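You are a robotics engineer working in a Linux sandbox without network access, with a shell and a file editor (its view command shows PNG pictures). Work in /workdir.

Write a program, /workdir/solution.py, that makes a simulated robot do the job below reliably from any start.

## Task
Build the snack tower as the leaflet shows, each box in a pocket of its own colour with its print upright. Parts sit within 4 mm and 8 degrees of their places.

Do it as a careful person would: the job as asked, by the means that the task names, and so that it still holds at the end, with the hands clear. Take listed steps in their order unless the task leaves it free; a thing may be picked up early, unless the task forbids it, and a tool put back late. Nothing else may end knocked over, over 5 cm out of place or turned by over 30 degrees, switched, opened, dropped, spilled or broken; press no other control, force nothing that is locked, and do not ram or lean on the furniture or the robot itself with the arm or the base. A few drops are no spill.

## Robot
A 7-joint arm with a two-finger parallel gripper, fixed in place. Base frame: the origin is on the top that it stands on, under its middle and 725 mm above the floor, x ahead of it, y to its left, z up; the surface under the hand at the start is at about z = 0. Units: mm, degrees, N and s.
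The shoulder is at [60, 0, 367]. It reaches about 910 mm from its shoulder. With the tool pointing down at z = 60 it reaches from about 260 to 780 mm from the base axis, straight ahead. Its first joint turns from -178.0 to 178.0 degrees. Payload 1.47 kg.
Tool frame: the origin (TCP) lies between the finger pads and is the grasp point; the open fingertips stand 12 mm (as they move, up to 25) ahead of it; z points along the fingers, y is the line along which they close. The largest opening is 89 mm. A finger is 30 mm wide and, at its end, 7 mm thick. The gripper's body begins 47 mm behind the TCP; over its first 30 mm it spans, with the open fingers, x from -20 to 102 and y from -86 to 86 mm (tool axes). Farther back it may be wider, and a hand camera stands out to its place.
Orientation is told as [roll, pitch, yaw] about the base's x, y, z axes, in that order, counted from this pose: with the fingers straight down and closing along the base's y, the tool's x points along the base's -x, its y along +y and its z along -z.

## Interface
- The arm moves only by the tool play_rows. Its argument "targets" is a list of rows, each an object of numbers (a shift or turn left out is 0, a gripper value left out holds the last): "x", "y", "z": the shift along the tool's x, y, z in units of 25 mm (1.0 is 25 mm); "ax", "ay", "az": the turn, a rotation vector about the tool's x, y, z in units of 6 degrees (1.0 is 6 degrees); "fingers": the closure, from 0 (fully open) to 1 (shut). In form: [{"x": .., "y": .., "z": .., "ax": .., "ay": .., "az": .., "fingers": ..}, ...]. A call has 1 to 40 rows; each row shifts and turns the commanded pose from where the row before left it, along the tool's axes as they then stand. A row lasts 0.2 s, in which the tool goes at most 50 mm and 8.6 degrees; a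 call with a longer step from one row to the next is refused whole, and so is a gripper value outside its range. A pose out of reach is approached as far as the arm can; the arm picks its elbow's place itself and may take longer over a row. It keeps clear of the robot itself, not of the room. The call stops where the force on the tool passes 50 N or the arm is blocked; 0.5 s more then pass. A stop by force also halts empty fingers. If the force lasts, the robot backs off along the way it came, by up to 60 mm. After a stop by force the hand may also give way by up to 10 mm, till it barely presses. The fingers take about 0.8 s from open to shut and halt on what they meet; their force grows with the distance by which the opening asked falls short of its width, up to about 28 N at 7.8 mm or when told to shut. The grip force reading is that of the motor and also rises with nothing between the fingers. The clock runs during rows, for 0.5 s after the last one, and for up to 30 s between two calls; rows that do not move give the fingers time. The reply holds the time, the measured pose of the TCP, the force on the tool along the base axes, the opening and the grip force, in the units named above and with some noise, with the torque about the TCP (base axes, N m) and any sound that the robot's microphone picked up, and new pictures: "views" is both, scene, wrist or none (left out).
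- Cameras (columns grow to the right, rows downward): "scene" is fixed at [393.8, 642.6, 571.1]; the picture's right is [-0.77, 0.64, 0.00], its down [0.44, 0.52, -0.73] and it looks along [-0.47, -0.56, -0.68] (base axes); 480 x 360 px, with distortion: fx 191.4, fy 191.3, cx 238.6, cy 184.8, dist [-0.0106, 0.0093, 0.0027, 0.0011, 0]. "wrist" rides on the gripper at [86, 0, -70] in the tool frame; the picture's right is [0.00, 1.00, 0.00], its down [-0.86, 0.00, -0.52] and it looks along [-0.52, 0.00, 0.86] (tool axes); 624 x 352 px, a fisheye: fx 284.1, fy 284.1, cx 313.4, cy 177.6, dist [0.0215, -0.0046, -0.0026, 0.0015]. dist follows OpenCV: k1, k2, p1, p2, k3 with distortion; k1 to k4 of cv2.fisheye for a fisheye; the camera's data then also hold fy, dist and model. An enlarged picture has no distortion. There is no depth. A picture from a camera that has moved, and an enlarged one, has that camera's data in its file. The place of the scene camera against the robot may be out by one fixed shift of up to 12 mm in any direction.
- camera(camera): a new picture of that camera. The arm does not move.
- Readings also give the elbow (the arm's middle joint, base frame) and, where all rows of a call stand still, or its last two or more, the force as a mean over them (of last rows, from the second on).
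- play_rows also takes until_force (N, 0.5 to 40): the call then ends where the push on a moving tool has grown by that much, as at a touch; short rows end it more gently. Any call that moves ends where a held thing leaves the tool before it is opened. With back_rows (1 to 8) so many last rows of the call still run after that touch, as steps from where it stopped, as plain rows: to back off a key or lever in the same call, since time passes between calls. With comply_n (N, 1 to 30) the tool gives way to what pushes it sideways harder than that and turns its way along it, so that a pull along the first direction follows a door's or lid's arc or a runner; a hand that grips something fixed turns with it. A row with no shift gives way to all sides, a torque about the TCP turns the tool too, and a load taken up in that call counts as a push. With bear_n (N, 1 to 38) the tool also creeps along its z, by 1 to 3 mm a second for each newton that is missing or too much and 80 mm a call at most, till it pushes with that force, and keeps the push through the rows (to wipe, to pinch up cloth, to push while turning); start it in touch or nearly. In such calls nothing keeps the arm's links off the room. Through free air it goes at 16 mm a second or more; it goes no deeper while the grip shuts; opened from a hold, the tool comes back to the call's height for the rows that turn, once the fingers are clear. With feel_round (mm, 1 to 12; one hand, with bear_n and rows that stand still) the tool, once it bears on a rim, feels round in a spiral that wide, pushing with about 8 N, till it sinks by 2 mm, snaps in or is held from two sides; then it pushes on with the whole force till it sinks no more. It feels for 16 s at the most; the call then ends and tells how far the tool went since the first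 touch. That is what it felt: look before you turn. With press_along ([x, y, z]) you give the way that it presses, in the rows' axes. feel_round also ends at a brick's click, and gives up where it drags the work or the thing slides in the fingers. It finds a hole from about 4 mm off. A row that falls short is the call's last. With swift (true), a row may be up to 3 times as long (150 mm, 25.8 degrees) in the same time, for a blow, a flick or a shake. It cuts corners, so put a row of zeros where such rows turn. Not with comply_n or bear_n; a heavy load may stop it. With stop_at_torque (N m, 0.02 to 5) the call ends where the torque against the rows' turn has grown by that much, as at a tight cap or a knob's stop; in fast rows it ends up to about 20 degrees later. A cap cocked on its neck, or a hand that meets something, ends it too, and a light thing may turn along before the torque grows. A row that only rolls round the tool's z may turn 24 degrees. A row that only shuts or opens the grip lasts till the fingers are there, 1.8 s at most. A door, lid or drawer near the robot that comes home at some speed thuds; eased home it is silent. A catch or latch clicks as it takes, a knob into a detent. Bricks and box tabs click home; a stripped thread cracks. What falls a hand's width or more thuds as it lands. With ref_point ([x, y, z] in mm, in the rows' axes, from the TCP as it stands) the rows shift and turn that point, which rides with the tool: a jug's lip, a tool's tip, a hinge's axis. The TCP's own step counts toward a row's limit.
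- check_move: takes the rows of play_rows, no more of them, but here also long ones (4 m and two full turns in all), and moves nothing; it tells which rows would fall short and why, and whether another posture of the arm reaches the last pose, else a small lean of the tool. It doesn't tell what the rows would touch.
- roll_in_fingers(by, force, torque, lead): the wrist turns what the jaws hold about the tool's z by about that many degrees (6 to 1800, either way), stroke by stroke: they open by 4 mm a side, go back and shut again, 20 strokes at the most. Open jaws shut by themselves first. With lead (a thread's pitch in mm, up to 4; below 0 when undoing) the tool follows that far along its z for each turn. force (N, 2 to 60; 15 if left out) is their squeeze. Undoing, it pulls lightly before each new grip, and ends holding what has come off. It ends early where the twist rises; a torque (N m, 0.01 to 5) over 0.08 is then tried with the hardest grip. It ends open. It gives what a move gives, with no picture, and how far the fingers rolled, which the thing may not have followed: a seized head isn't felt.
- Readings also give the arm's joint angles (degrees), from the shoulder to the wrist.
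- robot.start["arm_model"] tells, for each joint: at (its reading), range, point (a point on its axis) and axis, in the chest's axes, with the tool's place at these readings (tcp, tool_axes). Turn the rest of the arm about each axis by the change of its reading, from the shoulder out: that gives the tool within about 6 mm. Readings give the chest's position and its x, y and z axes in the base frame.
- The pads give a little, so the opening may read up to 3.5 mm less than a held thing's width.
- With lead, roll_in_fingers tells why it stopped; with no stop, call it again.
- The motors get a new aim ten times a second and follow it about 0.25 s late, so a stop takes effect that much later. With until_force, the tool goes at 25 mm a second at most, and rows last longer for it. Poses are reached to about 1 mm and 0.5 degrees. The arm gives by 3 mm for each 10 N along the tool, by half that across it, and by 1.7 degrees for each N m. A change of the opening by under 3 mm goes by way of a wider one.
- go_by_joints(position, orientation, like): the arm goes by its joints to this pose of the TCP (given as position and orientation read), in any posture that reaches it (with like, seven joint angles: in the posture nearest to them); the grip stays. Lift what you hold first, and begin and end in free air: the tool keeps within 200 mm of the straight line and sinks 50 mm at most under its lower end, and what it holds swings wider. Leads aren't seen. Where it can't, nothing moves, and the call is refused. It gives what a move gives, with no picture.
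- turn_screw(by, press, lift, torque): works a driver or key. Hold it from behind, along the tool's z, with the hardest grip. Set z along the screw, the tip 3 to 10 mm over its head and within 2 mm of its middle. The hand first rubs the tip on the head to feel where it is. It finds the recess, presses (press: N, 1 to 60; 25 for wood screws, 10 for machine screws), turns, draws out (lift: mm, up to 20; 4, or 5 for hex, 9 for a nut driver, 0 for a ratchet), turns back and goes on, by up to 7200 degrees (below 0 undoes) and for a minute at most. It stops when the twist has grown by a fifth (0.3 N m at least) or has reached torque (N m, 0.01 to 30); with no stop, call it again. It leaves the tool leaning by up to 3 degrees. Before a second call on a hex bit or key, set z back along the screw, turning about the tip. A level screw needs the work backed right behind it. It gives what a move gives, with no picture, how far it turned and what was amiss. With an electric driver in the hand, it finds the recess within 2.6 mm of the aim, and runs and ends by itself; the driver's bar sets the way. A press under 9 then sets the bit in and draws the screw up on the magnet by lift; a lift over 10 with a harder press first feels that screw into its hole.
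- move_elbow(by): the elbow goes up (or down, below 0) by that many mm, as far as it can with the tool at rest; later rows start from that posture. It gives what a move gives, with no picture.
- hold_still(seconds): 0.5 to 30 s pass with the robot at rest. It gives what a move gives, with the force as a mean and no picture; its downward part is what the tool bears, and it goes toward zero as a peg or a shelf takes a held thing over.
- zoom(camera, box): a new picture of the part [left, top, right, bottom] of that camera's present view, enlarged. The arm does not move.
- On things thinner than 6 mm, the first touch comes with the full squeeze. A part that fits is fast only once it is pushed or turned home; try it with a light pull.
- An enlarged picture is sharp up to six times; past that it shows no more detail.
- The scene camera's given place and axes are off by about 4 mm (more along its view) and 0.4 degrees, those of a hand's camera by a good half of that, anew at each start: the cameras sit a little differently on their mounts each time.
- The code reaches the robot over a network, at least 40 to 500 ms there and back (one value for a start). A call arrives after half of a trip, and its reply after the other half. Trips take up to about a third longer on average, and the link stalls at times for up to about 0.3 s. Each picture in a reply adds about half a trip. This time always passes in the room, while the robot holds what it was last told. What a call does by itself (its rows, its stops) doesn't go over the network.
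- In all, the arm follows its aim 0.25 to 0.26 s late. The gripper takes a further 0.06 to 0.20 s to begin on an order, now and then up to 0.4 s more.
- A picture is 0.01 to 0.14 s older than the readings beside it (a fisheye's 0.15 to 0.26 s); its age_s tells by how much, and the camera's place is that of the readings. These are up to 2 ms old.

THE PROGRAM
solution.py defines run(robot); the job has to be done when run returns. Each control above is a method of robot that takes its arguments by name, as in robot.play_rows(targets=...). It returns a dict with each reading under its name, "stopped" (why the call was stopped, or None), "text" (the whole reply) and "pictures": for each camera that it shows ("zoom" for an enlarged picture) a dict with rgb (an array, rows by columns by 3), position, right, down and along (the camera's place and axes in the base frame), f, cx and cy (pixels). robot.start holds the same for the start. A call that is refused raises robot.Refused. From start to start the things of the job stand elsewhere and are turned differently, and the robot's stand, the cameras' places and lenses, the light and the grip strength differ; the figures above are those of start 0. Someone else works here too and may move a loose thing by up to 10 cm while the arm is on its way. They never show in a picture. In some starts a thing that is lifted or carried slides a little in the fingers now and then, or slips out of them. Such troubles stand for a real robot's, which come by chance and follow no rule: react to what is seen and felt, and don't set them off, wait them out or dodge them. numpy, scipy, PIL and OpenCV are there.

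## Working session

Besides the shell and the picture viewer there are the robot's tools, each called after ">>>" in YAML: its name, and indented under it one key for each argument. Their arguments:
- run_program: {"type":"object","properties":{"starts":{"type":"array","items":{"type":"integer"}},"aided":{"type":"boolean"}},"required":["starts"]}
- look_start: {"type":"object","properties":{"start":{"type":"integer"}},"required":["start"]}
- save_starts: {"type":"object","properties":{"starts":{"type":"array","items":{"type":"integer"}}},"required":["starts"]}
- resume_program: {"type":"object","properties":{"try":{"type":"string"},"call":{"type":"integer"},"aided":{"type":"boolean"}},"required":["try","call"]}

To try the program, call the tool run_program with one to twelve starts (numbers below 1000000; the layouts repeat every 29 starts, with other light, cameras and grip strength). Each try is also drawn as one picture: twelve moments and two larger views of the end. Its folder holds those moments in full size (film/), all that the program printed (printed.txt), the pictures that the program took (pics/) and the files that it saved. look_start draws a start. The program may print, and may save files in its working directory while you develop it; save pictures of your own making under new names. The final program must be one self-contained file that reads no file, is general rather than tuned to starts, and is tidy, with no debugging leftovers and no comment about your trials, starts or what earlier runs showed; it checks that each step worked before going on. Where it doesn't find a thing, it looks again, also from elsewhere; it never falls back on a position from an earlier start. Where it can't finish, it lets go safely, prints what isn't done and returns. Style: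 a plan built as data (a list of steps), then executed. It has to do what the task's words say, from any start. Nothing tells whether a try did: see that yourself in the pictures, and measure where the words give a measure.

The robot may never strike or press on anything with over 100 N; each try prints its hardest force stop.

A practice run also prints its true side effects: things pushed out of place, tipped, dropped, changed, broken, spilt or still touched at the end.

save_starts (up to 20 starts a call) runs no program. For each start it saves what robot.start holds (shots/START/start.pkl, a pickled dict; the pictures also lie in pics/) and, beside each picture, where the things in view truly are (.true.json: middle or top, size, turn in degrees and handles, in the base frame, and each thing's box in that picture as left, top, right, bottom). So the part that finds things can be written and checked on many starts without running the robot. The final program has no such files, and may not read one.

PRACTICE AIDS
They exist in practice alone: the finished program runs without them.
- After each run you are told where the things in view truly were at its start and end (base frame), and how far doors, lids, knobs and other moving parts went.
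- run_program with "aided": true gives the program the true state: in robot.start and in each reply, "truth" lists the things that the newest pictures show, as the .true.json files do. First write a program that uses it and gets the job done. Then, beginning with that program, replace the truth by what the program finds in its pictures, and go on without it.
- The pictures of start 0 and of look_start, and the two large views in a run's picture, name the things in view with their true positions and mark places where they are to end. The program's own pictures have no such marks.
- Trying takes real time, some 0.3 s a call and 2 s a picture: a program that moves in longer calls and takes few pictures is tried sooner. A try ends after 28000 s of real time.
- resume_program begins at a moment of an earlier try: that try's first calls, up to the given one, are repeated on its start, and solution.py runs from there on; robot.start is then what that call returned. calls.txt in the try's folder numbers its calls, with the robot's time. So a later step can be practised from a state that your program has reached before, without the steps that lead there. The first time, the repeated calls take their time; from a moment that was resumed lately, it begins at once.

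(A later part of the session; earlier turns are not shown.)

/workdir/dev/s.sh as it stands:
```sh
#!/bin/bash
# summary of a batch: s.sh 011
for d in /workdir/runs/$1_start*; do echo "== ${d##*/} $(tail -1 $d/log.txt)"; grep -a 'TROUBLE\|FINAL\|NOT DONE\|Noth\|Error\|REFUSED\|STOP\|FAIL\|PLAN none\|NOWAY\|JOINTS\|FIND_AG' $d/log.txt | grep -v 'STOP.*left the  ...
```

```bash
cd /workdir; cp -r src /tmp/src_014; dev/s.sh 014 170 12
```

```text
== 014_start11 [1441s v167] END real 3197 cpu 334
[16s v3]   REFUSED go_by_joints it found no way there; nothing moved [-89.0, -41.0, -0.0, 143.0, 26.0, 57.0, -55.0] [-59.0, -29.0, 7.0, 138.0, 0.0, 84.0, -1.0]
[18s v3]   REFUSED go_by_joints it found no way there; nothing moved [-89.0, -41.0, -0.0, 143.0, 26.0, 57.0, -55.0] [-71.0, -35.0, 1.0, 141.0, 11.0, 70.0, -27.0]
[19s v3]   REFUSED go_by_joints it found no way there; nothing moved [-89.0, -41.0, -0.0, 143.0, 26.0, 57.0, -55.0] [-82.0, -38.0, 2.0, 142.0, 19.0, 64.0, -42.0]
[19s v3]   REFUSED go_by_joints it found no way there; nothing moved [-85.0, -39.0, 1.0, 143.0, 22.0, 60.0, -48.0] [-82.0, -38.0, 2.0, 142.0, 19.0, 64.0, -42.0]
[19s v3]   REFUSED go_by_joints it found no way there; nothing moved [-83.0, -38.0, 1.0, 142.0, 20.0, 63.0, -44.0] [-82.0, -38.0, 2.0, 142.0, 19.0, 64.0, -42.0]
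[21s v3]   REFUSED go_by_joints it found no way there; nothing moved [-89.0, -41.0, -0.0, 143.0, 26.0, 57.0, -55.0] [-84.0, -38.0, 2.0, 142.0, 21.0, 63.0, -44.0]
[21s v3]   REFUSED go_by_joints it found no way there; nothing moved [-85.0, -39.0, 1.0, 143.0, 22.0, 60.0, -48.0] [-84.0, -38.0, 2.0, 142.0, 21.0, 63.0, -44.0]
[22s v3]   REFUSED go_by_joints it found no way there; nothing moved [-89.0, -41.0, -0.0, 143.0, 26.0, 57.0, -55.0] [-86.0, -39.0, 1.0, 142.0, 23.0, 61.0, -48.0]
[22s v3]   REFUSED go_by_joints it found no way there; nothing moved [-86.0, -40.0, 0.0, 143.0, 23.0, 59.0, -50.0] [-86.0, -39.0, 1.0, 142.0, 23.0, 61.0, -48.0]
[23s v3]   REFUSED go_by_joints it found no way there; nothing moved [-89.0, -41.0, -0.0, 143.0, 26.0, 57.0, -55.0] [-88.0, -40.0, 2.0, 143.0, 24.0, 60.0, -51.0]
[30s v5]   REFUSED go_by_joints it found no way there; nothing moved [-78.0, -38.0, -0.0, 145.0, -17.0, 97.0, 44.0] [-130.0, -67.0, 0.0, 166.0, -39.0, 98.0, 91.0]
[33s v5]   REFUSED go_by_joints it found no way there; nothing moved [-78.0, -38.0, -0.0, 145.0, -17.0, 97.0, 44.0] [-102.0, -52.0, -0.0, 156.0, -28.0, 98.0, 68.0]
== 014_start14 [738s v97] END real 2042 cpu 224
[4s v0]   REFUSED go_by_joints it found no way there; nothing moved [-89.0, -41.0, -0.0, 143.0, 26.0, 57.0, -55.0] [-106.0, -53.0, 32.0, 115.0, 35.0, 74.0, 88.0]
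[6s v0]   REFUSED go_by_joints it found no way there; nothing moved [-89.0, -41.0, -0.0, 143.0, 26.0, 57.0, -55.0] [-94.0, -46.0, 14.0, 129.0, 28.0, 64.0, 18.0]
[8s v0]   REFUSED go_by_joints it found no way there; nothing moved [-89.0, -41.0, -0.0, 143.0, 26.0, 57.0, -55.0] [-90.0, -43.0, 6.0, 136.0, 26.0, 60.0, -18.0]
[9s v0]   REFUSED go_by_joints it found no way there; nothing moved [-89.0, -41.0, -0.0, 143.0, 26.0, 57.0, -55.0] [-88.0, -42.0, 2.0, 140.0, 24.0, 58.0, -35.0]
[9s v0]   REFUSED go_by_joints it found no way there; nothing moved [-90.0, -42.0, 3.0, 141.0, 26.0, 58.0, -43.0] [-88.0, -42.0, 2.0, 140.0, 24.0, 58.0, -35.0]
[10s v0]   REFUSED go_by_joints it found no way there; nothing moved [-89.0, -41.0, -0.0, 143.0, 26.0, 57.0, -55.0] [-88.0, -42.0, 1.0, 141.0, 25.0, 58.0, -42.0]
[51s v12]   JOINTS [-16.0, -1.0, 8.0, 145.0, -28.0, 35.0, -166.0] like [-9.0, -1.0, 0.0, 145.0, -29.0, 35.0, -166.0]
[95s v15]   JOINTS [69.0, -2.0, 16.0, 146.0, -27.0, 60.0, 148.0] like [84.0, -2.0, 0.0, 146.0, -28.0, 60.0, 148.0]
[100s v16]   JOINTS [56.0, 3.0, 8.0, 149.0, -4.0, 43.0, -3.0] like [63.0, 3.0, 0.0, 149.0, -2.0, 43.0, -4.0]
[144s v21]   JOINTS [-24.0, 4.0, -8.0, 152.0, 2.0, 24.0, 50.0] like [-32.0, 4.0, 0.0, 152.0, -0.0, 24.0, 51.0]
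[335s v42]   JOINTS [-15.0, 3.0, -6.0, 137.0, 1.0, 39.0, 68.0] like [-21.0, 3.0, -0.0, 137.0, 0.0, 39.0, 68.0]
[338s v42]   JOINTS [-15.0, 2.0, -6.0, 140.0, 0.0, 38.0, 70.0] like [-21.0, 3.0, -0.0, 139.0, 0.0, 38.0, 69.0]
== 014_start21 [1489s v142] END real 3322 cpu 257
[2s v0]   REFUSED go_by_joints it found no way there; nothing moved [-80.0, -40.0, -0.0, 142.0, 12.0, 67.0, 16.0] [-60.0, -10.0, 2.0, 117.0, 0.0, 73.0, 122.0]
[5s v0]   REFUSED go_by_joints it found no way there; nothing moved [-80.0, -40.0, -0.0, 142.0, 12.0, 67.0, 16.0] [-68.0, -25.0, -1.0, 130.0, 6.0, 70.0, 69.0]
[6s v0]   REFUSED go_by_joints it found no way there; nothing moved [-80.0, -40.0, -0.0, 142.0, 12.0, 67.0, 16.0] [-74.0, -32.0, -1.0, 136.0, 8.0, 68.0, 44.0]
[8s v0]   REFUSED go_by_joints it found no way there; nothing moved [-80.0, -40.0, -0.0, 142.0, 12.0, 67.0, 16.0] [-79.0, -36.0, 1.0, 138.0, 12.0, 68.0, 29.0]
[8s v0]   REFUSED go_by_joints it found no way there; nothing moved [-78.0, -38.0, 0.0, 140.0, 11.0, 67.0, 25.0] [-79.0, -36.0, 1.0, 138.0, 12.0, 68.0, 29.0]
[9s v0]   REFUSED go_by_joints it found no way there; nothing moved [-80.0, -40.0, -0.0, 142.0, 12.0, 67.0, 16.0] [-85.0, -38.0, 5.0, 140.0, 15.0, 68.0, 22.0]
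[11s v0]   REFUSED go_by_joints it found no way there; nothing moved [-89.0, -41.0, -0.0, 143.0, 26.0, 57.0, -55.0] [-86.0, -40.0, 4.0, 142.0, 16.0, 68.0, 14.0]
[12s v0]   REFUSED go_by_joints it found no way there; nothing moved [-89.0, -41.0, -0.0, 143.0, 26.0, 57.0, -55.0] [-88.0, -40.0, 2.0, 142.0, 21.0, 63.0, -21.0]
[12s v0]   REFUSED go_by_joints it found no way there; nothing moved [-88.0, -41.0, 1.0, 143.0, 23.0, 60.0, -38.0] [-88.0, -40.0, 2.0, 142.0, 21.0, 63.0, -21.0]
[14s v0]   REFUSED go_by_joints it found no way there; nothing moved [-89.0, -41.0, -0.0, 143.0, 26.0, 57.0, -55.0] [-87.0, -41.0, 1.0, 143.0, 22.0, 61.0, -29.0]
[14s v0]   REFUSED go_by_joints it found no way there; nothing moved [-88.0, -41.0, 1.0, 143.0, 24.0, 59.0, -41.0] [-87.0, -41.0, 1.0, 143.0, 22.0, 61.0, -29.0]
[14s v0]   REFUSED go_by_joints it found no way there; nothing moved [-88.0, -40.0, 1.0, 143.0, 23.0, 60.0, -35.0] [-87.0, -41.0, 1.0, 143.0, 22.0, 61.0, -29.0]
== 014_start22 [937s v103] END real 2214 cpu 175
[5s v0]   REFUSED go_by_joints it found no way there; nothing moved [-89.0, -41.0, -0.0, 143.0, 26.0, 57.0, -55.0] [-89.0, -41.0, -1.0, 144.0, 11.0, 67.0, -2.0]
[5s v0]   REFUSED go_by_joints it found no way there; nothing moved [-89.0, -41.0, -0.0, 143.0, 18.0, 62.0, -28.0] [-89.0, -41.0, -1.0, 144.0, 11.0, 67.0, -2.0]
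[5s v0]   REFUSED go_by_joints it found no way there; nothing moved [-89.0, -41.0, -1.0, 143.0, 14.0, 65.0, -15.0] [-89.0, -41.0, -1.0, 144.0, 11.0, 67.0, -2.0]
[5s v0]   REFUSED go_by_joints it found no way there; nothing moved [-89.0, -41.0, -1.0, 143.0, 13.0, 66.0, -9.0] [-89.0, -41.0, -1.0, 144.0, 11.0, 67.0, -2.0]
[5s v0]   REFUSED go_by_joints it found no way there; nothing moved [-89.0, -41.0, -1.0, 143.0, 11.0, 67.0, -4.0] [-89.0, -41.0, -1.0, 144.0, 11.0, 67.0, -2.0]
[7s v0]   REFUSED go_by_joints it found no way there; nothing moved [-89.0, -41.0, -0.0, 143.0, 26.0, 57.0, -55.0] [-88.0, -40.0, -1.0, 143.0, 11.0, 67.0, -4.0]
[7s v0]   REFUSED go_by_joints it found no way there; nothing moved [-89.0, -41.0, -0.0, 143.0, 18.0, 62.0, -28.0] [-88.0, -40.0, -1.0, 143.0, 11.0, 67.0, -4.0]
[7s v0]   REFUSED go_by_joints it found no way there; nothing moved [-89.0, -41.0, -1.0, 143.0, 14.0, 65.0, -15.0] [-88.0, -40.0, -1.0, 143.0, 11.0, 67.0, -4.0]
[7s v0]   REFUSED go_by_joints it found no way there; nothing moved [-89.0, -41.0, -1.0, 143.0, 13.0, 66.0, -9.0] [-88.0, -40.0, -1.0, 143.0, 11.0, 67.0, -4.0]
[9s v0]   REFUSED go_by_joints it found no way there; nothing moved [-89.0, -41.0, -0.0, 143.0, 26.0, 57.0, -55.0] [-89.0, -41.0, -0.0, 144.0, 12.0, 66.0, -8.0]
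[9s v0]   REFUSED go_by_joints it found no way there; nothing moved [-89.0, -41.0, -0.0, 143.0, 19.0, 62.0, -31.0] [-89.0, -41.0, -0.0, 144.0, 12.0, 66.0, -8.0]
[11s v0]   REFUSED go_by_joints it found no way there; nothing moved [-89.0, -41.0, -0.0, 143.0, 26.0, 57.0, -55.0] [-90.0, -41.0, 0.0, 143.0, 16.0, 64.0, -20.0]
== 014_start23 [2347s v286] END real 4790 cpu 1279
[5s v0]   REFUSED go_by_joints it found no way there; nothing moved [-78.0, -41.0, -0.0, 143.0, 23.0, 70.0, 66.0] [-75.0, -36.0, -1.0, 135.0, 18.0, 71.0, 109.0]
[5s v0]   REFUSED go_by_joints it found no way there; nothing moved [-76.0, -39.0, -1.0, 139.0, 20.0, 70.0, 87.0] [-75.0, -36.0, -1.0, 135.0, 18.0, 71.0, 109.0]
[5s v0]   REFUSED go_by_joints it found no way there; nothing moved [-76.0, -37.0, -1.0, 137.0, 19.0, 71.0, 98.0] [-75.0, -36.0, -1.0, 135.0, 18.0, 71.0, 109.0]
[5s v0]   REFUSED go_by_joints it found no way there; nothing moved [-75.0, -37.0, -1.0, 136.0, 18.0, 71.0, 104.0] [-75.0, -36.0, -1.0, 135.0, 18.0, 71.0, 109.0]
[7s v0]   REFUSED go_by_joints it found no way there; nothing moved [-78.0, -41.0, -0.0, 143.0, 23.0, 70.0, 66.0] [-74.0, -36.0, -2.0, 135.0, 18.0, 71.0, 108.0]
[7s v0]   REFUSED go_by_joints it found no way there; nothing moved [-76.0, -39.0, -1.0, 139.0, 20.0, 70.0, 87.0] [-74.0, -36.0, -2.0, 135.0, 18.0, 71.0, 108.0]
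[7s v0]   REFUSED go_by_joints it found no way there; nothing moved [-76.0, -37.0, -1.0, 137.0, 19.0, 71.0, 98.0] [-74.0, -36.0, -2.0, 135.0, 18.0, 71.0, 108.0]
[7s v0]   REFUSED go_by_joints it found no way there; nothing moved [-75.0, -37.0, -1.0, 136.0, 18.0, 71.0, 104.0] [-74.0, -36.0, -2.0, 135.0, 18.0, 71.0, 108.0]
[10s v0]   REFUSED go_by_joints it found no way there; nothing moved [-78.0, -41.0, -0.0, 143.0, 23.0, 70.0, 66.0] [-80.0, -36.0, 2.0, 135.0, 21.0, 72.0, 101.0]
[10s v0]   REFUSED go_by_joints it found no way there; nothing moved [-76.0, -39.0, -1.0, 139.0, 21.0, 70.0, 86.0] [-80.0, -36.0, 2.0, 135.0, 21.0, 72.0, 101.0]
[10s v0]   REFUSED go_by_joints it found no way there; nothing moved [-76.0, -38.0, -1.0, 138.0, 19.0, 71.0, 95.0] [-80.0, -36.0, 2.0, 135.0, 21.0, 72.0, 101.0]
[10s v0]   REFUSED go_by_joints it found no way there; nothing moved [-75.0, -37.0, -1.0, 136.0, 19.0, 71.0, 100.0] [-80.0, -36.0, 2.0, 135.0, 21.0, 72.0, 101.0]
== 014_start24 [2539s v351] END real 5492 cpu 1585
[15s v3]   REFUSED go_by_joints it found no way there; nothing moved [-89.0, -40.0, -0.0, 132.0, 24.0, 68.0, -54.0] [-34.0, -28.0, 17.0, 104.0, -22.0, 101.0, 12.0]
[17s v3]   REFUSED go_by_joints it found no way there; nothing moved [-89.0, -40.0, -0.0, 132.0, 24.0, 68.0, -54.0] [-60.0, -34.0, 8.0, 118.0, 1.0, 85.0, -21.0]
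[19s v3]   REFUSED go_by_joints it found no way there; nothing moved [-89.0, -40.0, -0.0, 132.0, 24.0, 68.0, -54.0] [-72.0, -37.0, 2.0, 125.0, 11.0, 76.0, -36.0]
[19s v3]   REFUSED go_by_joints it found no way there; nothing moved [-82.0, -39.0, 2.0, 129.0, 18.0, 72.0, -45.0] [-72.0, -37.0, 2.0, 125.0, 11.0, 76.0, -36.0]
[19s v3]   REFUSED go_by_joints it found no way there; nothing moved [-77.0, -38.0, 3.0, 126.0, 14.0, 75.0, -40.0] [-72.0, -37.0, 2.0, 125.0, 11.0, 76.0, -36.0]
[20s v3]   REFUSED go_by_joints it found no way there; nothing moved [-89.0, -40.0, -0.0, 132.0, 24.0, 68.0, -54.0] [-65.0, -38.0, -5.0, 126.0, 7.0, 74.0, -34.0]
[20s v3]   REFUSED go_by_joints it found no way there; nothing moved [-82.0, -39.0, 2.0, 129.0, 18.0, 72.0, -45.0] [-65.0, -38.0, -5.0, 126.0, 7.0, 74.0, -34.0]
[22s v3]   REFUSED go_by_joints it found no way there; nothing moved [-89.0, -40.0, -0.0, 132.0, 24.0, 68.0, -54.0] [-59.0, -40.0, -12.0, 129.0, 5.0, 70.0, -33.0]
[24s v3]   REFUSED go_by_joints it found no way there; nothing moved [-89.0, -40.0, -0.0, 132.0, 24.0, 68.0, -54.0] [-87.0, -39.0, 3.0, 130.0, 22.0, 72.0, -50.0]
[25s v3]   REFUSED go_by_joints it found no way there; nothing moved [-89.0, -41.0, -0.0, 143.0, 26.0, 57.0, -55.0] [-87.0, -40.0, -1.0, 132.0, 23.0, 68.0, -53.0]
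[25s v3]   REFUSED go_by_joints it found no way there; nothing moved [-88.0, -40.0, -1.0, 138.0, 24.0, 63.0, -54.0] [-87.0, -40.0, -1.0, 132.0, 23.0, 68.0, -53.0]
[25s v3]   REFUSED go_by_joints it found no way there; nothing moved [-88.0, -40.0, -1.0, 135.0, 24.0, 65.0, -53.0] [-87.0, -40.0, -1.0, 132.0, 23.0, 68.0, -53.0]
== 014_start26 [1038s v117] END real 2566 cpu 197
[28s v3]   REFUSED go_by_joints it found no way there; nothing moved [-89.0, -41.0, -0.0, 143.0, 26.0, 57.0, -55.0] [-75.0, -31.0, -2.0, 143.0, 9.0, 72.0, -17.0]
[28s v3]   REFUSED go_by_joints it found no way there; nothing moved [-82.0, -36.0, -1.0, 143.0, 17.0, 65.0, -36.0] [-75.0, -31.0, -2.0, 143.0, 9.0, 72.0, -17.0]
[30s v3]   REFUSED go_by_joints it found no way there; nothing moved [-89.0, -41.0, -0.0, 143.0, 26.0, 57.0, -55.0] [-76.0, -34.0, -4.0, 143.0, 12.0, 68.0, -25.0]
[31s v3]   REFUSED go_by_joints it found no way there; nothing moved [-89.0, -41.0, -0.0, 143.0, 26.0, 57.0, -55.0] [-86.0, -37.0, 0.0, 143.0, 21.0, 63.0, -42.0]
[31s v3]   REFUSED go_by_joints it found no way there; nothing moved [-86.0, -39.0, -0.0, 143.0, 22.0, 60.0, -47.0] [-86.0, -37.0, 0.0, 143.0, 21.0, 63.0, -42.0]
[32s v3]   REFUSED go_by_joints it found no way there; nothing moved [-89.0, -41.0, -0.0, 143.0, 26.0, 57.0, -55.0] [-85.0, -38.0, -1.0, 143.0, 21.0, 61.0, -44.0]
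[32s v3]   REFUSED go_by_joints it found no way there; nothing moved [-87.0, -39.0, -0.0, 143.0, 23.0, 59.0, -49.0] [-85.0, -38.0, -1.0, 143.0, 21.0, 61.0, -44.0]
[34s v3]   REFUSED go_by_joints it found no way there; nothing moved [-89.0, -41.0, -0.0, 143.0, 26.0, 57.0, -55.0] [-85.0, -38.0, -1.0, 143.0, 21.0, 60.0, -45.0]
[34s v3]   REFUSED go_by_joints it found no way there; nothing moved [-87.0, -39.0, -0.0, 143.0, 24.0, 59.0, -50.0] [-85.0, -38.0, -1.0, 143.0, 21.0, 60.0, -45.0]
[34s v3]   REFUSED go_by_joints it found no way there; nothing moved [-86.0, -39.0, -0.0, 143.0, 22.0, 60.0, -47.0] [-85.0, -38.0, -1.0, 143.0, 21.0, 60.0, -45.0]
[35s v3]   REFUSED go_by_joints it found no way there; nothing moved [-89.0, -41.0, -0.0, 143.0, 26.0, 57.0, -55.0] [-88.0, -38.0, 0.0, 143.0, 23.0, 60.0, -48.0]
[35s v3]   REFUSED go_by_joints it found no way there; nothing moved [-87.0, -39.0, -0.0, 143.0, 24.0, 59.0, -50.0] [-88.0, -38.0, 0.0, 143.0, 23.0, 60.0, -48.0]
== 014_start27 [1040s v123] END real 2545 cpu 216
[2s v0]   REFUSED go_by_joints it found no way there; nothing moved [-90.0, -41.0, -4.0, 139.0, 12.0, 66.0, 10.0] [-78.0, -15.0, 3.0, 122.0, 1.0, 73.0, 105.0]
[4s v0]   REFUSED go_by_joints it found no way there; nothing moved [-90.0, -41.0, -4.0, 139.0, 12.0, 66.0, 10.0] [-82.0, -28.0, -2.0, 131.0, 5.0, 69.0, 58.0]
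[6s v0]   REFUSED go_by_joints it found no way there; nothing moved [-90.0, -41.0, -4.0, 139.0, 12.0, 66.0, 10.0] [-85.0, -35.0, -4.0, 135.0, 8.0, 67.0, 35.0]
[6s v0]   REFUSED go_by_joints it found no way there; nothing moved [-89.0, -38.0, -4.0, 137.0, 10.0, 67.0, 22.0] [-85.0, -35.0, -4.0, 135.0, 8.0, 67.0, 35.0]
[7s v0]   REFUSED go_by_joints it found no way there; nothing moved [-90.0, -41.0, -4.0, 139.0, 12.0, 66.0, 10.0] [-84.0, -36.0, -6.0, 136.0, 8.0, 67.0, 31.0]
[7s v0]   REFUSED go_by_joints it found no way there; nothing moved [-89.0, -38.0, -4.0, 137.0, 10.0, 67.0, 22.0] [-84.0, -36.0, -6.0, 136.0, 8.0, 67.0, 31.0]
[8s v0]   REFUSED go_by_joints it found no way there; nothing moved [-90.0, -41.0, -4.0, 139.0, 12.0, 66.0, 10.0] [-88.0, -38.0, -4.0, 137.0, 10.0, 67.0, 22.0]
[8s v0]   REFUSED go_by_joints it found no way there; nothing moved [-89.0, -39.0, -4.0, 138.0, 11.0, 66.0, 18.0] [-88.0, -38.0, -4.0, 137.0, 10.0, 67.0, 22.0]
[10s v0]   REFUSED go_by_joints it found no way there; nothing moved [-90.0, -41.0, -4.0, 139.0, 12.0, 66.0, 10.0] [-90.0, -39.0, -4.0, 138.0, 11.0, 66.0, 18.0]
[11s v0]   REFUSED go_by_joints it found no way there; nothing moved [-89.0, -41.0, -0.0, 143.0, 26.0, 57.0, -55.0] [-90.0, -41.0, -5.0, 140.0, 12.0, 66.0, 10.0]
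[11s v0]   REFUSED go_by_joints it found no way there; nothing moved [-90.0, -41.0, -2.0, 141.0, 19.0, 61.0, -22.0] [-90.0, -41.0, -5.0, 140.0, 12.0, 66.0, 10.0]
[11s v0]   REFUSED go_by_joints it found no way there; nothing moved [-90.0, -41.0, -3.0, 141.0, 15.0, 63.0, -6.0] [-90.0, -41.0, -5.0, 140.0, 12.0, 66.0, 10.0]
== 014_start28 [1064s v127] END real 2759 cpu 256
[25s v3]   REFUSED go_by_joints it found no way there; nothing moved [-89.0, -41.0, -0.0, 143.0, 26.0, 57.0, -55.0] [-69.0, -32.0, 4.0, 139.0, 18.0, 72.0, -39.0]
[26s v3]   REFUSED go_by_joints it found no way there; nothing moved [-89.0, -41.0, -0.0, 143.0, 26.0, 57.0, -55.0] [-76.0, -36.0, -1.0, 141.0, 20.0, 64.0, -45.0]
[26s v3]   REFUSED go_by_joints it found no way there; nothing moved [-84.0, -38.0, 1.0, 142.0, 24.0, 61.0, -51.0] [-76.0, -36.0, -1.0, 141.0, 20.0, 64.0, -45.0]
[26s v3]   REFUSED go_by_joints it found no way there; nothing moved [-81.0, -37.0, 1.0, 142.0, 23.0, 63.0, -49.0] [-76.0, -36.0, -1.0, 141.0, 20.0, 64.0, -45.0]
[26s v3]   REFUSED go_by_joints it found no way there; nothing moved [-80.0, -37.0, 2.0, 141.0, 22.0, 64.0, -48.0] [-76.0, -36.0, -1.0, 141.0, 20.0, 64.0, -45.0]
[27s v3]   REFUSED go_by_joints it found no way there; nothing moved [-89.0, -41.0, -0.0, 143.0, 26.0, 57.0, -55.0] [-78.0, -37.0, 1.0, 141.0, 21.0, 64.0, -47.0]
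[27s v3]   REFUSED go_by_joints it found no way there; nothing moved [-84.0, -38.0, 1.0, 142.0, 24.0, 61.0, -51.0] [-78.0, -37.0, 1.0, 141.0, 21.0, 64.0, -47.0]
[27s v3]   REFUSED go_by_joints it found no way there; nothing moved [-81.0, -37.0, 1.0, 142.0, 23.0, 63.0, -49.0] [-78.0, -37.0, 1.0, 141.0, 21.0, 64.0, -47.0]
[29s v3]   REFUSED go_by_joints it found no way there; nothing moved [-89.0, -41.0, -0.0, 143.0, 26.0, 57.0, -55.0] [-82.0, -38.0, 2.0, 142.0, 24.0, 63.0, -50.0]
[29s v3]   REFUSED go_by_joints it found no way there; nothing moved [-85.0, -39.0, 1.0, 142.0, 24.0, 60.0, -52.0] [-82.0, -38.0, 2.0, 142.0, 24.0, 63.0, -50.0]
[29s v3]   REFUSED go_by_joints it found no way there; nothing moved [-83.0, -38.0, 1.0, 142.0, 23.0, 61.0, -50.0] [-82.0, -38.0, 2.0, 142.0, 24.0, 63.0, -50.0]
[30s v3]   REFUSED go_by_joints it found no way there; nothing moved [-89.0, -41.0, -0.0, 143.0, 26.0, 57.0, -55.0] [-85.0, -38.0, 3.0, 142.0, 24.0, 62.0, -52.0]
== 014_start5 [898s v107] END real 2175 cpu 185
[2s v0]   REFUSED go_by_joints it found no way there; nothing moved [-89.0, -41.0, -0.0, 143.0, 26.0, 57.0, -55.0] [-77.0, -1.0, -2.0, 108.0, 0.0, 73.0, 101.0]
[5s v0]   REFUSED go_by_joints it found no way there; nothing moved [-89.0, -41.0, -0.0, 143.0, 26.0, 57.0, -55.0] [-81.0, -21.0, -3.0, 126.0, 12.0, 65.0, 23.0]
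[7s v0]   REFUSED go_by_joints it found no way there; nothing moved [-89.0, -41.0, -0.0, 143.0, 26.0, 57.0, -55.0] [-88.0, -31.0, 1.0, 134.0, 20.0, 61.0, -17.0]
[8s v0]   REFUSED go_by_joints it found no way there; nothing moved [-89.0, -41.0, -0.0, 143.0, 26.0, 57.0, -55.0] [-86.0, -36.0, -1.0, 139.0, 22.0, 59.0, -35.0]
[10s v0]   REFUSED go_by_joints it found no way there; nothing moved [-89.0, -41.0, -0.0, 143.0, 26.0, 57.0, -55.0] [-86.0, -37.0, -2.0, 140.0, 22.0, 58.0, -41.0]
[45s v10]   REFUSED go_by_joints it found no way there; nothing moved [-77.0, -38.0, 2.0, 154.0, -11.0, 34.0, 23.0] [-81.0, 32.0, 1.0, 77.0, -8.0, 40.0, 14.0]
[48s v10]   REFUSED go_by_joints it found no way there; nothing moved [-77.0, -38.0, 2.0, 154.0, -11.0, 34.0, 23.0] [-76.0, -3.0, -1.0, 115.0, -10.0, 37.0, 19.0]
[49s v10]   REFUSED go_by_joints it found no way there; nothing moved [-77.0, -38.0, 2.0, 154.0, -11.0, 34.0, 23.0] [-75.0, -20.0, -0.0, 134.0, -12.0, 36.0, 22.0]
[51s v10]   REFUSED go_by_joints it found no way there; nothing moved [-77.0, -38.0, 2.0, 154.0, -11.0, 34.0, 23.0] [-75.0, -29.0, 0.0, 144.0, -13.0, 36.0, 23.0]
[52s v10]   REFUSED go_by_joints it found no way there; nothing moved [-77.0, -38.0, 2.0, 154.0, -11.0, 34.0, 23.0] [-75.0, -32.0, 0.0, 148.0, -13.0, 35.0, 24.0]
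[133s v17]   JOINTS [-21.0, 1.0, -3.0, 147.0, -0.0, 32.0, 37.0] like [-28.0, 1.0, 4.0, 147.0, -1.0, 32.0, 37.0]
[139s v18] TROUBLE lining up: stopped in row 1: the held thing left the tool
== 014_start7 [942s v99] END real 2232 cpu 165
[4s v0]   REFUSED go_by_joints it found no way there; nothing moved [-79.0, -38.0, -0.0, 143.0, 24.0, 66.0, -16.0] [-71.0, -32.0, -1.0, 128.0, 18.0, 74.0, 112.0]
[7s v0]   REFUSED go_by_joints it found no way there; nothing moved [-79.0, -38.0, -0.0, 143.0, 24.0, 66.0, -16.0] [-76.0, -35.0, 0.0, 135.0, 22.0, 70.0, 47.0]
[7s v0]   REFUSED go_by_joints it found no way there; nothing moved [-77.0, -37.0, -0.0, 139.0, 23.0, 68.0, 16.0] [-76.0, -35.0, 0.0, 135.0, 22.0, 70.0, 47.0]
[9s v0]   REFUSED go_by_joints it found no way there; nothing moved [-79.0, -38.0, -0.0, 143.0, 24.0, 66.0, -16.0] [-73.0, -36.0, -3.0, 138.0, 20.0, 68.0, 34.0]
[9s v0]   REFUSED go_by_joints it found no way there; nothing moved [-77.0, -37.0, -0.0, 140.0, 23.0, 67.0, 11.0] [-73.0, -36.0, -3.0, 138.0, 20.0, 68.0, 34.0]
[9s v0]   REFUSED go_by_joints it found no way there; nothing moved [-77.0, -37.0, -0.0, 139.0, 22.0, 68.0, 21.0] [-73.0, -36.0, -3.0, 138.0, 20.0, 68.0, 34.0]
[11s v0]   REFUSED go_by_joints it found no way there; nothing moved [-79.0, -38.0, -0.0, 143.0, 24.0, 66.0, -16.0] [-78.0, -37.0, 0.0, 139.0, 23.0, 68.0, 21.0]
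[11s v0]   REFUSED go_by_joints it found no way there; nothing moved [-78.0, -37.0, -0.0, 141.0, 23.0, 67.0, 5.0] [-78.0, -37.0, 0.0, 139.0, 23.0, 68.0, 21.0]
[11s v0]   REFUSED go_by_joints it found no way there; nothing moved [-77.0, -37.0, -0.0, 139.0, 23.0, 68.0, 16.0] [-78.0, -37.0, 0.0, 139.0, 23.0, 68.0, 21.0]
[13s v0]   REFUSED go_by_joints it found no way there; nothing moved [-79.0, -38.0, -0.0, 143.0, 24.0, 66.0, -16.0] [-79.0, -37.0, 1.0, 139.0, 24.0, 68.0, 15.0]
[13s v0]   REFUSED go_by_joints it found no way there; nothing moved [-78.0, -38.0, -0.0, 141.0, 23.0, 67.0, 0.0] [-79.0, -37.0, 1.0, 139.0, 24.0, 68.0, 15.0]
[13s v0]   REFUSED go_by_joints it found no way there; nothing moved [-77.0, -37.0, -0.0, 140.0, 23.0, 67.0, 11.0] [-79.0, -37.0, 1.0, 139.0, 24.0, 68.0, 15.0]
== 014_start9 [1187s v124] END real 2896 cpu 207
[6s v0]   REFUSED go_by_joints it found no way there; nothing moved [-89.0, -41.0, -0.0, 143.0, 26.0, 57.0, -55.0] [-74.0, -34.0, -1.0, 144.0, 22.0, 64.0, -14.0]
[6s v0]   REFUSED go_by_joints it found no way there; nothing moved [-82.0, -37.0, -1.0, 143.0, 24.0, 60.0, -34.0] [-74.0, -34.0, -1.0, 144.0, 22.0, 64.0, -14.0]
[6s v0]   REFUSED go_by_joints it found no way there; nothing moved [-78.0, -36.0, -1.0, 143.0, 23.0, 62.0, -24.0] [-74.0, -34.0, -1.0, 144.0, 22.0, 64.0, -14.0]
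[7s v0]   REFUSED go_by_joints it found no way there; nothing moved [-89.0, -41.0, -0.0, 143.0, 26.0, 57.0, -55.0] [-74.0, -35.0, -2.0, 144.0, 21.0, 63.0, -17.0]
[9s v0]   REFUSED go_by_joints it found no way there; nothing moved [-89.0, -41.0, -0.0, 143.0, 26.0, 57.0, -55.0] [-85.0, -37.0, 2.0, 143.0, 26.0, 61.0, -38.0]
[9s v0]   REFUSED go_by_joints it found no way there; nothing moved [-85.0, -39.0, -0.0, 143.0, 25.0, 59.0, -45.0] [-85.0, -37.0, 2.0, 143.0, 26.0, 61.0, -38.0]
[10s v0]   REFUSED go_by_joints it found no way there; nothing moved [-89.0, -41.0, -0.0, 143.0, 26.0, 57.0, -55.0] [-85.0, -38.0, 0.0, 143.0, 25.0, 60.0, -40.0]
[10s v0]   REFUSED go_by_joints it found no way there; nothing moved [-86.0, -39.0, -0.0, 143.0, 25.0, 58.0, -46.0] [-85.0, -38.0, 0.0, 143.0, 25.0, 60.0, -40.0]
[10s v0]   REFUSED go_by_joints it found no way there; nothing moved [-85.0, -39.0, -0.0, 143.0, 25.0, 59.0, -43.0] [-85.0, -38.0, 0.0, 143.0, 25.0, 60.0, -40.0]
[12s v0]   REFUSED go_by_joints it found no way there; nothing moved [-89.0, -41.0, -0.0, 143.0, 26.0, 57.0, -55.0] [-87.0, -39.0, 1.0, 143.0, 26.0, 60.0, -44.0]
[12s v0]   REFUSED go_by_joints it found no way there; nothing moved [-87.0, -40.0, -0.0, 143.0, 25.0, 58.0, -48.0] [-87.0, -39.0, 1.0, 143.0, 26.0, 60.0, -44.0]
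[12s v0]   REFUSED go_by_joints it found no way there; nothing moved [-85.0, -39.0, -0.0, 143.0, 25.0, 59.0, -45.0] [-87.0, -39.0, 1.0, 143.0, 26.0, 60.0, -44.0]
```

```bash
cd /workdir && sed -i 's/\\|REFUSED//; s/\\|JOINTS//' dev/s.sh && dev/s.sh 014 150 14; cat runs/014_start*/log.txt | grep -a REFUSED | sed 's/.*moved //; s/\] \[.*//' | tr -d '[,' | awk '{printf "%d %d %d %d\n", int($1/15)*15, int($2/5)*5, int($3/20)*20, int($4/20)*20}' | sort | uniq -c | sort -rn | head -30 | tr '\n' ';'
```

```text
== 014_start11 [1441s v167] END real 3197 cpu 334
[180s v23] T centre post isn't where it was
[259s v34] T centre post isn't where it was
[535s v61] T held thing left the tool
[710s v78] T red wafer box wasn't gripped well
[1100s v124] TROUBLE lifting: stopped in row 3: the held thing left the tool
[1441s v167] FINAL cen0.0/0/0 red0.2/0/0 red1.3/0/0 red0.2/0/0 red2.0/0/0 blu0.5/0/0 blu0.9/0/0 blu0.9/0/0 blu0.9/0/0 upp0.0/0/0 gre0.4/0/0 gre1.1/0/0
== 014_start14 [738s v97] END real 2042 cpu 224
[524s v67] PLAN none green [854.0, -163.0, 28.0]t0 4.4s
[524s v67] T green mint box can't be taken
[663s v84] PLAN none green [854.0, -163.0, 28.0]t0 3.3s
[663s v84] T green mint box can't be taken
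[670s v85] PLAN none green [854.0, -163.0, 28.0]t0 2.7s
[675s v86] PLAN none green [854.0, -163.0, 28.0]t0 2.5s
[680s v87] PLAN none green [854.0, -163.0, 28.0]t0 2.5s
[686s v88] PLAN none green [854.0, -163.0, 28.0]t0 2.6s
[692s v89] PLAN none green [854.0, -163.0, 28.0]t0 2.3s
[697s v90] PLAN none green [854.0, -163.0, 28.0]t0 2.3s
[714s v93] PLAN none green [854.0, -163.0, 28.0]t0 2.6s
[732s v96] PLAN none green [854.0, -163.0, 28.0]t0 2.2s
[738s v97] PLAN none green [854.0, -163.0, 28.0]t0 2.4s
NOT DONE: green boxes into the green pockets
== 014_start21 [1489s v142] END real 3322 cpu 257
[440s v27] T centre post doesn't go in
[644s v49] T red wafer box slipped out
[686s v54] T held thing left the tool
[789s v65] T arm fell short
[1323s v121] T held thing left the tool
[1489s v142] FINAL cen1.0/0/0 red0.8/0/0 red0.8/0/0 red0.2/0/0 red1.2/0/0 blu0.9/0/0 blu1.6/0/0 blu0.6/0/0 blu0.9/0/0 upp1.4/0/0 gre1.9/0/0 gre1.6/0/0
== 014_start22 [937s v103] END real 2214 cpu 175
[937s v103] FINAL cen0.0/0/0 red0.9/0/0 red0.9/0/0 red0.9/0/0 red0.9/0/0 blu0.2/0/0 blu0.8/0/0 blu1.2/0/0 blu1.2/0/0 upp0.0/0/0 gre1.3/0/0 gre1.3/0/0 
== 014_start23 [2347s v286] END real 4790 cpu 1279
[313s v20] T centre post slipped out
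[522s v51] TROUBLE a centre post can't be found
[740s v79] TROUBLE a centre post can't be found
[1489s v171] T centre post isn't where it was
NOT DONE: centre post into the base
NOT DONE: red boxes into the red pockets
NOT DONE: blue boxes into the blue pockets
NOT DONE: upper tier onto the post
NOT DONE: green boxes into the green pockets
NOT DONE: flower into the tier's hub
[2347s v286] FINAL cen? red? red? red? red? blu? blu? blu? blu? upp? gre? gre? gre? gre? flo?
== 014_start24 [2539s v351] END real 5492 cpu 1585
[301s v43] TROUBLE a centre post can't be found
[505s v71] TROUBLE a centre post can't be found
NOT DONE: centre post into the base
NOT DONE: red boxes into the red pockets
NOT DONE: blue boxes into the blue pockets
NOT DONE: upper tier onto the post
NOT DONE: green boxes into the green pockets
NOT DONE: flower into the tier's hub
[2539s v351] FINAL cen? red? red? red? red? blu? blu? blu? blu? upp? gre? gre? gre? gre? flo?
== 014_start26 [1038s v117] END real 2566 cpu 197
[299s v32] T held thing left the tool
[631s v68] T held thing left the tool
[1038s v117] FINAL cen0.0/0/0 red1.0/0/0 red1.2/0/0 red0.6/0/0 red1.0/0/0 blu0.9/0/0 blu0.8/0/0 blu0.7/0/0 blu0.8/0/0 upp0.0/0/0 gre1.0/0/0 gre0.3/0/0
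== 014_start27 [1040s v123] END real 2545 cpu 216
[228s v27] T held thing left the tool
[311s v38] PLAN none red wa[472.0, 55.0, 9.0]t90 1.4s
[311s v38] T red wafer box can't be taken
[615s v70] T blue wafer box isn't where it was
[1040s v123] FINAL cen0.0/0/0 red0.9/0/0 red0.9/0/0 red0.9/0/0 red0.5/0/0 blu1.4/0/0 blu0.7/0/0 blu0.9/0/0 blu0.7/0/0 upp0.0/0/0 gre0.6/0/0 gre2.0/0/0
== 014_start28 [1064s v127] END real 2759 cpu 256
[936s v110] T flower topper wasn't gripped well
[1064s v127] FINAL cen0.0/0/0 red0.3/0/0 red0.8/0/0 red1.2/0/0 red1.2/0/0 blu0.4/0/0 blu1.2/0/0 blu0.6/0/0 blu0.4/0/0 upp0.0/0/0 gre1.6/0/0 gre0.1/0/0
== 014_start5 [898s v107] END real 2175 cpu 185
[139s v18] TROUBLE lining up: stopped in row 1: the held thing left the tool
[259s v34] T red wafer box isn't where it was
[898s v107] FINAL cen1.0/0/0 red1.5/0/0 red1.0/0/0 red0.1/0/0 red0.1/0/0 blu0.6/0/0 blu1.5/0/0 blu1.0/0/0 blu1.0/0/0 upp0.0/0/0 gre1.2/0/0 gre1.7/0/0 
== 014_start7 [942s v99] END real 2232 cpu 165
[942s v99] FINAL cen1.0/0/0 red0.4/0/0 red1.7/0/0 red0.4/0/0 red1.1/0/0 blu0.3/0/0 blu0.8/0/0 blu0.3/0/0 blu0.3/0/0 upp1.0/0/0 gre1.5/0/0 gre0.6/0/0 g
== 014_start9 [1187s v124] END real 2896 cpu 207
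[228s v22] T tower isn't as it was
[453s v50] T red wafer box isn't where it was
[555s v60] T held thing left the tool
[1187s v124] FINAL cen1.0/0/0 red0.2/0/0 red1.2/0/0 red1.4/0/0 red0.2/0/0 blu0.9/0/0 blu0.9/0/0 blu1.5/0/0 blu0.1/0/0 upp1.0/0/0 gre1.2/0/0 gre1.1/0/0
    287 -75 -40 0 140;     75 -75 -35 0 140;     72 -75 -40 0 120;     28 -75 -35 0 120;     20 -90 -40 0 140;     18 -75 25 60 160;     16 -90 -40 0 120;     10 -75 -35 0 160;      7 -75 20 60 160;      3 90 -75 20 100;      3 150 0 0 140;      2 15 -55 0 100;      2 120 -45 0 100;      1 75 -65 20 80;      1 75 -65 0 100;      1 45 -65 0 100;      1 45 -60 0 100;      1 30 -60 0 100;      1 150 -15 0 120;      1 135 -25 0 120;      1 120 -50 0 100;      1 120 -35 0 100;      1 105 -65 0 100;      1 0 -10 0 100;      1 -75 -40 0 100;      1 -60 55 0 60;      1 -60 -25 0 100;
```

```bash
cd /workdir && for s in 5 9 11 21 23 26 27; do echo "== $s"; grep -a -v 'REFUSED\|JOINTS\|discover\|  print\|  carrier\|  track\|forget' runs/014_start$s/log.txt | grep -a -B3 'TROUBLE.*\(left the tool\|slipped\)' | cut -c1-190 | sed 's/stopped in row/row/; s/the held thing left the tool/LEFT/'; done
```

```text
== 5
[108s v16] PLAN centre[452.0, -73.0, 50.0]t0 cost 0.1 w42 lean 0/0 to [323.0, -280.0, 12.0] t0 0.3s
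[137s v18]   hold [0.51, 81.0] d [-5.2, 2.2, 9.0] [0.6, -6.9, 3.3] w 41.6  ERR[-5.2, -0.5, 31.3] tilt7.0/0 yaw-3.4
[137s v18]   STOP play_rows row 1: LEFT; the commanded pose is now the measured one [-0.5, 0.4, -0.6] [322.8, -280.2, 127.6]
[139s v18] TROUBLE lining up: row 1: LEFT; the commanded pose is now the measured one
== 9
[531s v58]   lower short -1.6 off [-0.6, -1.2] F [-0.3, 0.1, 0.1]
[535s v59] PLAN red wa[39.0, -465.0, 40.0]t0 cost 0.1 w18 lean 0/0 to [415.0, -275.0, 12.0] t0 0.3s
[553s v60]   STOP go_by_joints LEFT; the commanded pose is now the measured one [1.0, 0.4, 1.1] [39.9, -465.3, 107.7]
[555s v60] TROUBLE LEFT; the commanded pose is now the measured one
== 11
[498s v57]   lower short -0.4 off [-1.4, -1.6] F [-0.1, 0.6, 1.2]
[511s v60] PLAN red wa[-94.0, 498.0, 20.0]t90 cost 6.4 w18 lean 15/75 to [333.0, 439.0, 12.0] t0 1.2s
[534s v61]   STOP go_by_joints LEFT; the commanded pose is now the measured one [5.4, -1.3, -2.0] [207.0, 417.8, 135.1]
[535s v61] TROUBLE LEFT; the commanded pose is now the measured one
--
[1077s v121]   lower short 0.1 off [-0.2, -0.1] F [-0.1, -0.9, 0.6]
[1083s v123] PLAN upper [723.0, 337.0, 37.0]t0 cost 0.8 w40 lean 15/15 to [338.0, 371.0, 96.0] t0 0.4s
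[1098s v124]   STOP play_rows row 3: LEFT; the commanded pose is now the measured one [-0.5, -0.3, 0.3] [722.1, 335.6, 94.0]
[1100s v124] TROUBLE lifting: row 3: LEFT; the commanded pose is now the measured one
== 21
[613s v45]   lower short 3.6 off [0.4, -0.2] F [-0.6, 0.4, 0.4]
[615s v45]   lower short 3.7 off [0.8, -0.2] F [-1.0, 0.5, 0.2]
[623s v47] PLAN red wa[351.0, 12.0, 48.0]t0 cost 0.8 w18 lean 15/15 to [386.0, -304.0, 12.0] t0 0.4s
[644s v49] TROUBLE the red wafer box slipped out
[663s v53] PLAN red wa[411.0, -229.0, 40.0]t0 cost 0.1 w18 lean 0/0 to [386.0, -304.0, 12.0] t0 0.4s
[684s v54]   STOP go_by_joints LEFT; the commanded pose is now the measured one [-0.2, 0.2, 0.0] [376.2, -44.5, 119.0]
[686s v54] TROUBLE LEFT; the commanded pose is now the measured one
--
[1288s v118]   lower short -0.5 off [0.2, 0.6] F [-0.7, 0.3, 0.4]
[1295s v120] PLAN green [129.0, -440.0, 28.0]t0 cost 1.3 w18 lean 0/0 to [369.0, -306.0, 104.0] t0 0.5s
[1320s v121]   STOP go_by_joints LEFT; the commanded pose is now the measured one [-0.2, 0.5, -0.6] [162.2, -551.5, 104.1]
[1323s v121] TROUBLE LEFT; the commanded pose is now the measured one
== 23
[300s v20]   lower short 15.9 off [-2.1, 0.4] F [1.5, 0.8, -0.5]
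[306s v20]   lower short 16.5 off [1.1, 1.3] F [-0.3, -0.4, -0.6]
[312s v20]   STOP play_rows row 2: LEFT; the commanded pose is now the measured one [1.0, 0.3, 0.5] [311.4, -356.3, 105.5]
[313s v20] TROUBLE the centre post slipped out
== 26
[269s v29]   lower short 0.1 off [1.6, 0.1] F [0.3, -0.5, 0.2]
[278s v31] PLAN red wa[196.0, 93.0, 48.0]t0 cost 2.7 w18 lean 30/30 to [303.0, -253.0, 12.0] t0 0.6s
[296s v32]   STOP go_by_joints LEFT; the commanded pose is now the measured one [-0.1, 0.0, 0.1] [387.0, -53.7, 125.2]
[299s v32] TROUBLE LEFT; the commanded pose is now the measured one
--
[603s v66]   lower short -1.0 off [0.6, -1.2] F [0.2, -0.4, 0.2]
[608s v67] PLAN blue w[516.0, -64.0, 40.0]t0 cost 0.6 w18 lean 0/0 to [257.0, -276.0, 12.0] t0 0.3s
[630s v68]   STOP go_by_joints LEFT; the commanded pose is now the measured one [-0.4, 0.5, 0.2] [369.1, -18.8, 121.4]
[631s v68] TROUBLE LEFT; the commanded pose is now the measured one
== 27
[201s v24]   lower short -0.2 off [-0.4, -0.6] F [0.6, 0.5, 0.8]
[208s v26] PLAN red wa[233.0, 244.0, 40.0]t0 cost 1.0 w18 lean 0/0 to [293.0, -309.0, 12.0] t0 0.3s
[227s v27]   STOP go_by_joints LEFT; the commanded pose is now the measured one [-0.2, 1.4, 0.1] [411.6, 49.5, 132.6]
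[228s v27] TROUBLE LEFT; the commanded pose is now the measured one
```

```bash
cd /workdir && for d in runs/01[0-4]_start*; do [ -f $d/log.txt ] && echo -n "${d#runs/}:$(grep -a -c 'TROUBLE.*\(left the tool\|slipped\)' $d/log.txt)/$(grep -a -c 'PLAN' $d/log.txt) "; done; echo; grep -a -v 'REFUSED\|JOINTS\|  print' runs/014_start23/log.txt | sed -n '18,60p' | cut -c1-170
```

```text
011_start0:0/25 011_start10:0/25 011_start11:0/9 011_start13:0/22 011_start15:0/41 011_start18:0/28 011_start25:0/27 011_start9:0/2 012_start1:0/25 012_start14:0/30 012_start16:0/27 012_start17:0/23 012_start19:1/31 012_start2:0/24 012_start3:0/35 012_start4:0/24 012_start5:3/29 012_start6:0/27 012_start7:0/24 012_start8:0/25 014_start11:2/31 014_start14:0/37 014_start21:3/33 014_start22:0/24 014_start23:1/7 014_start24:0/9 014_start26:2/27 014_start27:1/26 014_start28:0/23 014_start5:1/23 014_start7:0/23 014_start9:1/26 
[126s v15] discover green mint box green [30.0, -557.0, 28.0]t0 [0.95, 4193.02, 0.72] 3.5s
[126s v15] discover flower topper flower[227.0, -750.0, 43.0]t0 [0.74, 7503.62, 0.6] 4.9s
[126s v15] discover centre post centre[530.0, 95.0, 50.0]t0 [0.74, 15751.26, 0.97] 5.1s
[126s v15] PLAN blue w[439.0, -142.0, 40.0]t0 cost 5.1 w18 lean 0/0 to [481.0, 215.0, 0.0] t0 0.5s
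[126s v15] PLAN blue w[261.0, -154.0, 40.0]t0 cost 5.7 w18 lean 15/15 to [-40.0, -444.0, 0.0] t0 0.4s
[126s v15] PLAN blue w[324.0, -105.0, 48.0]t0 cost 5.5 w18 lean 15/15 to [481.0, 215.0, 0.0] t0 0.4s
[126s v15] PLAN green [106.0, -414.0, 28.0]t0 cost 5.1 w18 lean 0/0 to [99.0, -444.0, 0.0] t0 0.6s
[126s v15] PLAN green [127.0, -273.0, 28.0]t0 cost 5.8 w18 lean 0/0 to [-40.0, -444.0, 0.0] t0 0.3s
[126s v15] PLAN green [441.0, -508.0, 9.0]t90 cost 12.0 w36 lean 15/75 to [-40.0, -305.0, 0.0] t0 1.6s
[161s v16]   track centre[530.0, 96.0, 50.0]t0 True [0.98, 56.0] moved [0.2, 0.8]  ERR[0.4, 0.7, -0.0] tilt0.0/0 yaw-0.4
[161s v16] PLAN centre[530.0, 96.0, 50.0]t0 cost 0.2 w42 lean 0/0 to [315.0, -359.0, 12.0] t0 0.3s
[170s v17]   track centre[531.0, 95.0, 50.0]t0 True [0.9, 106.0] moved [0.7, 2.7]  ERR[0.7, 0.1, -0.0] tilt0.0/0 yaw-3.1
[192s v18]   hold [0.75, 74.0] d [0.7, -0.6, -0.5] [0.1, 0.2, 0.5] w 42.2  ERR[1.4, 0.5, 0.4] tilt0.2/0 yaw-2.7
[192s v18]   track tower [316.0, -359.0, 19.0]t0 True [0.94, 360.0] moved [0.5, 0.1]  ERR[0.6, 0.0, 0.0] tilt0.0/0 yaw-0.2
[192s v18]   carrier [0.94, 360.0] d [0.0, 0.0]  ERR[0.6, 0.0, 0.0] tilt0.0/0 yaw-0.2
[196s v19]   hold [0.76, 77.0] d [0.5, 0.3, -0.5] [-0.1, -0.0, 0.5] w 42.2  ERR[1.4, 1.2, 0.6] tilt0.1/0 yaw-3.7
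[196s v19]   track tower [316.0, -359.0, 19.0]t0 True [0.95, 339.0] moved [0.2, 0.0]  ERR[0.8, 0.1, 0.0] tilt0.0/0 yaw-0.2
[196s v19]   carrier [0.95, 339.0] d [0.0, 0.0]  ERR[0.8, 0.1, 0.0] tilt0.0/0 yaw-0.2
[202s v19]   lower short 14.3 off [0.5, 0.3] F [0.8, 0.1, -0.6]
[210s v19]   lower short 13.9 off [1.4, 0.6] F [-1.0, -0.8, 0.5]
[216s v19]   lower short 15.1 off [-0.4, 0.4] F [0.3, 1.0, 0.4]
[222s v19]   lower short 13.4 off [0.1, 0.3] F [0.2, -0.7, 1.0]
[228s v19]   lower short 16.4 off [0.4, -1.5] F [-1.2, 0.3, 0.3]
[236s v19]   lower short 15.1 off [-1.4, 0.6] F [-1.1, -0.5, -0.7]
[237s v20]   hold [0.35, 83.0] d [0.3, -0.1, -0.5] [-0.1, -0.2, 0.1] w 42.2  ERR[1.7, 0.4, 2.1] tilt0.5/0 yaw-3.4
[237s v20]   track tower [314.0, -358.0, 19.0]t0 True [0.94, 339.0] moved [2.1, 0.5]  ERR[-0.1, 0.9, 0.0] tilt0.0/0 yaw0.3
[237s v20]   carrier [0.94, 339.0] d [0.0, 0.0]  ERR[-0.1, 0.9, 0.0] tilt0.0/0 yaw0.3
[245s v20]   lower short 15.3 off [0.5, 0.2] F [0.9, -0.3, 1.0]
[252s v20]   lower short 15.1 off [1.7, 0.4] F [0.2, 1.0, 0.1]
[259s v20]   lower short 14.1 off [1.2, 0.2] F [0.9, -0.4, -0.2]
[264s v20]   lower short 16.8 off [2.8, 0.2] F [-0.1, -0.2, -0.4]
[271s v20]   lower short 16.4 off [0.4, -0.5] F [0.0, 0.2, -0.4]
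[278s v20]   lower short 16.5 off [-0.3, -0.1] F [0.6, 0.9, 0.9]
[286s v20]   lower short 14.5 off [0.0, 1.4] F [0.3, -0.6, -0.7]
[292s v20]   lower short 16.5 off [-0.7, -1.5] F [-0.1, 0.5, -0.7]
[300s v20]   lower short 15.9 off [-2.1, 0.4] F [1.5, 0.8, -0.5]
[306s v20]   lower short 16.5 off [1.1, 1.3] F [-0.3, -0.4, -0.6]
[312s v20]   STOP play_rows stopped in row 2: the held thing left the tool; the commanded pose is now the measured one [1.0, 0.3, 0.5] [311.4, -356.3, 105.5]
[313s v20] forget centre[313.0, -356.0, 81.0]t0
[313s v20] TROUBLE the centre post slipped out
[324s v23]   track tower [311.0, -359.0, 19.0]t0 True [0.71, 1375.0] moved [2.5, 0.7]  ERR[-0.5, -0.8, 0.0] tilt0.0/0 yaw0.0
[324s v23] discover centre post FAIL centre[152.0, -481.0, 51.0]t30L [0.02, 1904.15, 0.36] 2.8s
[324s v23] discover centre post FAIL centre[140.0, -546.0, 31.0]t81L [0.02, 2423.47, 0.43] 5.7s
```

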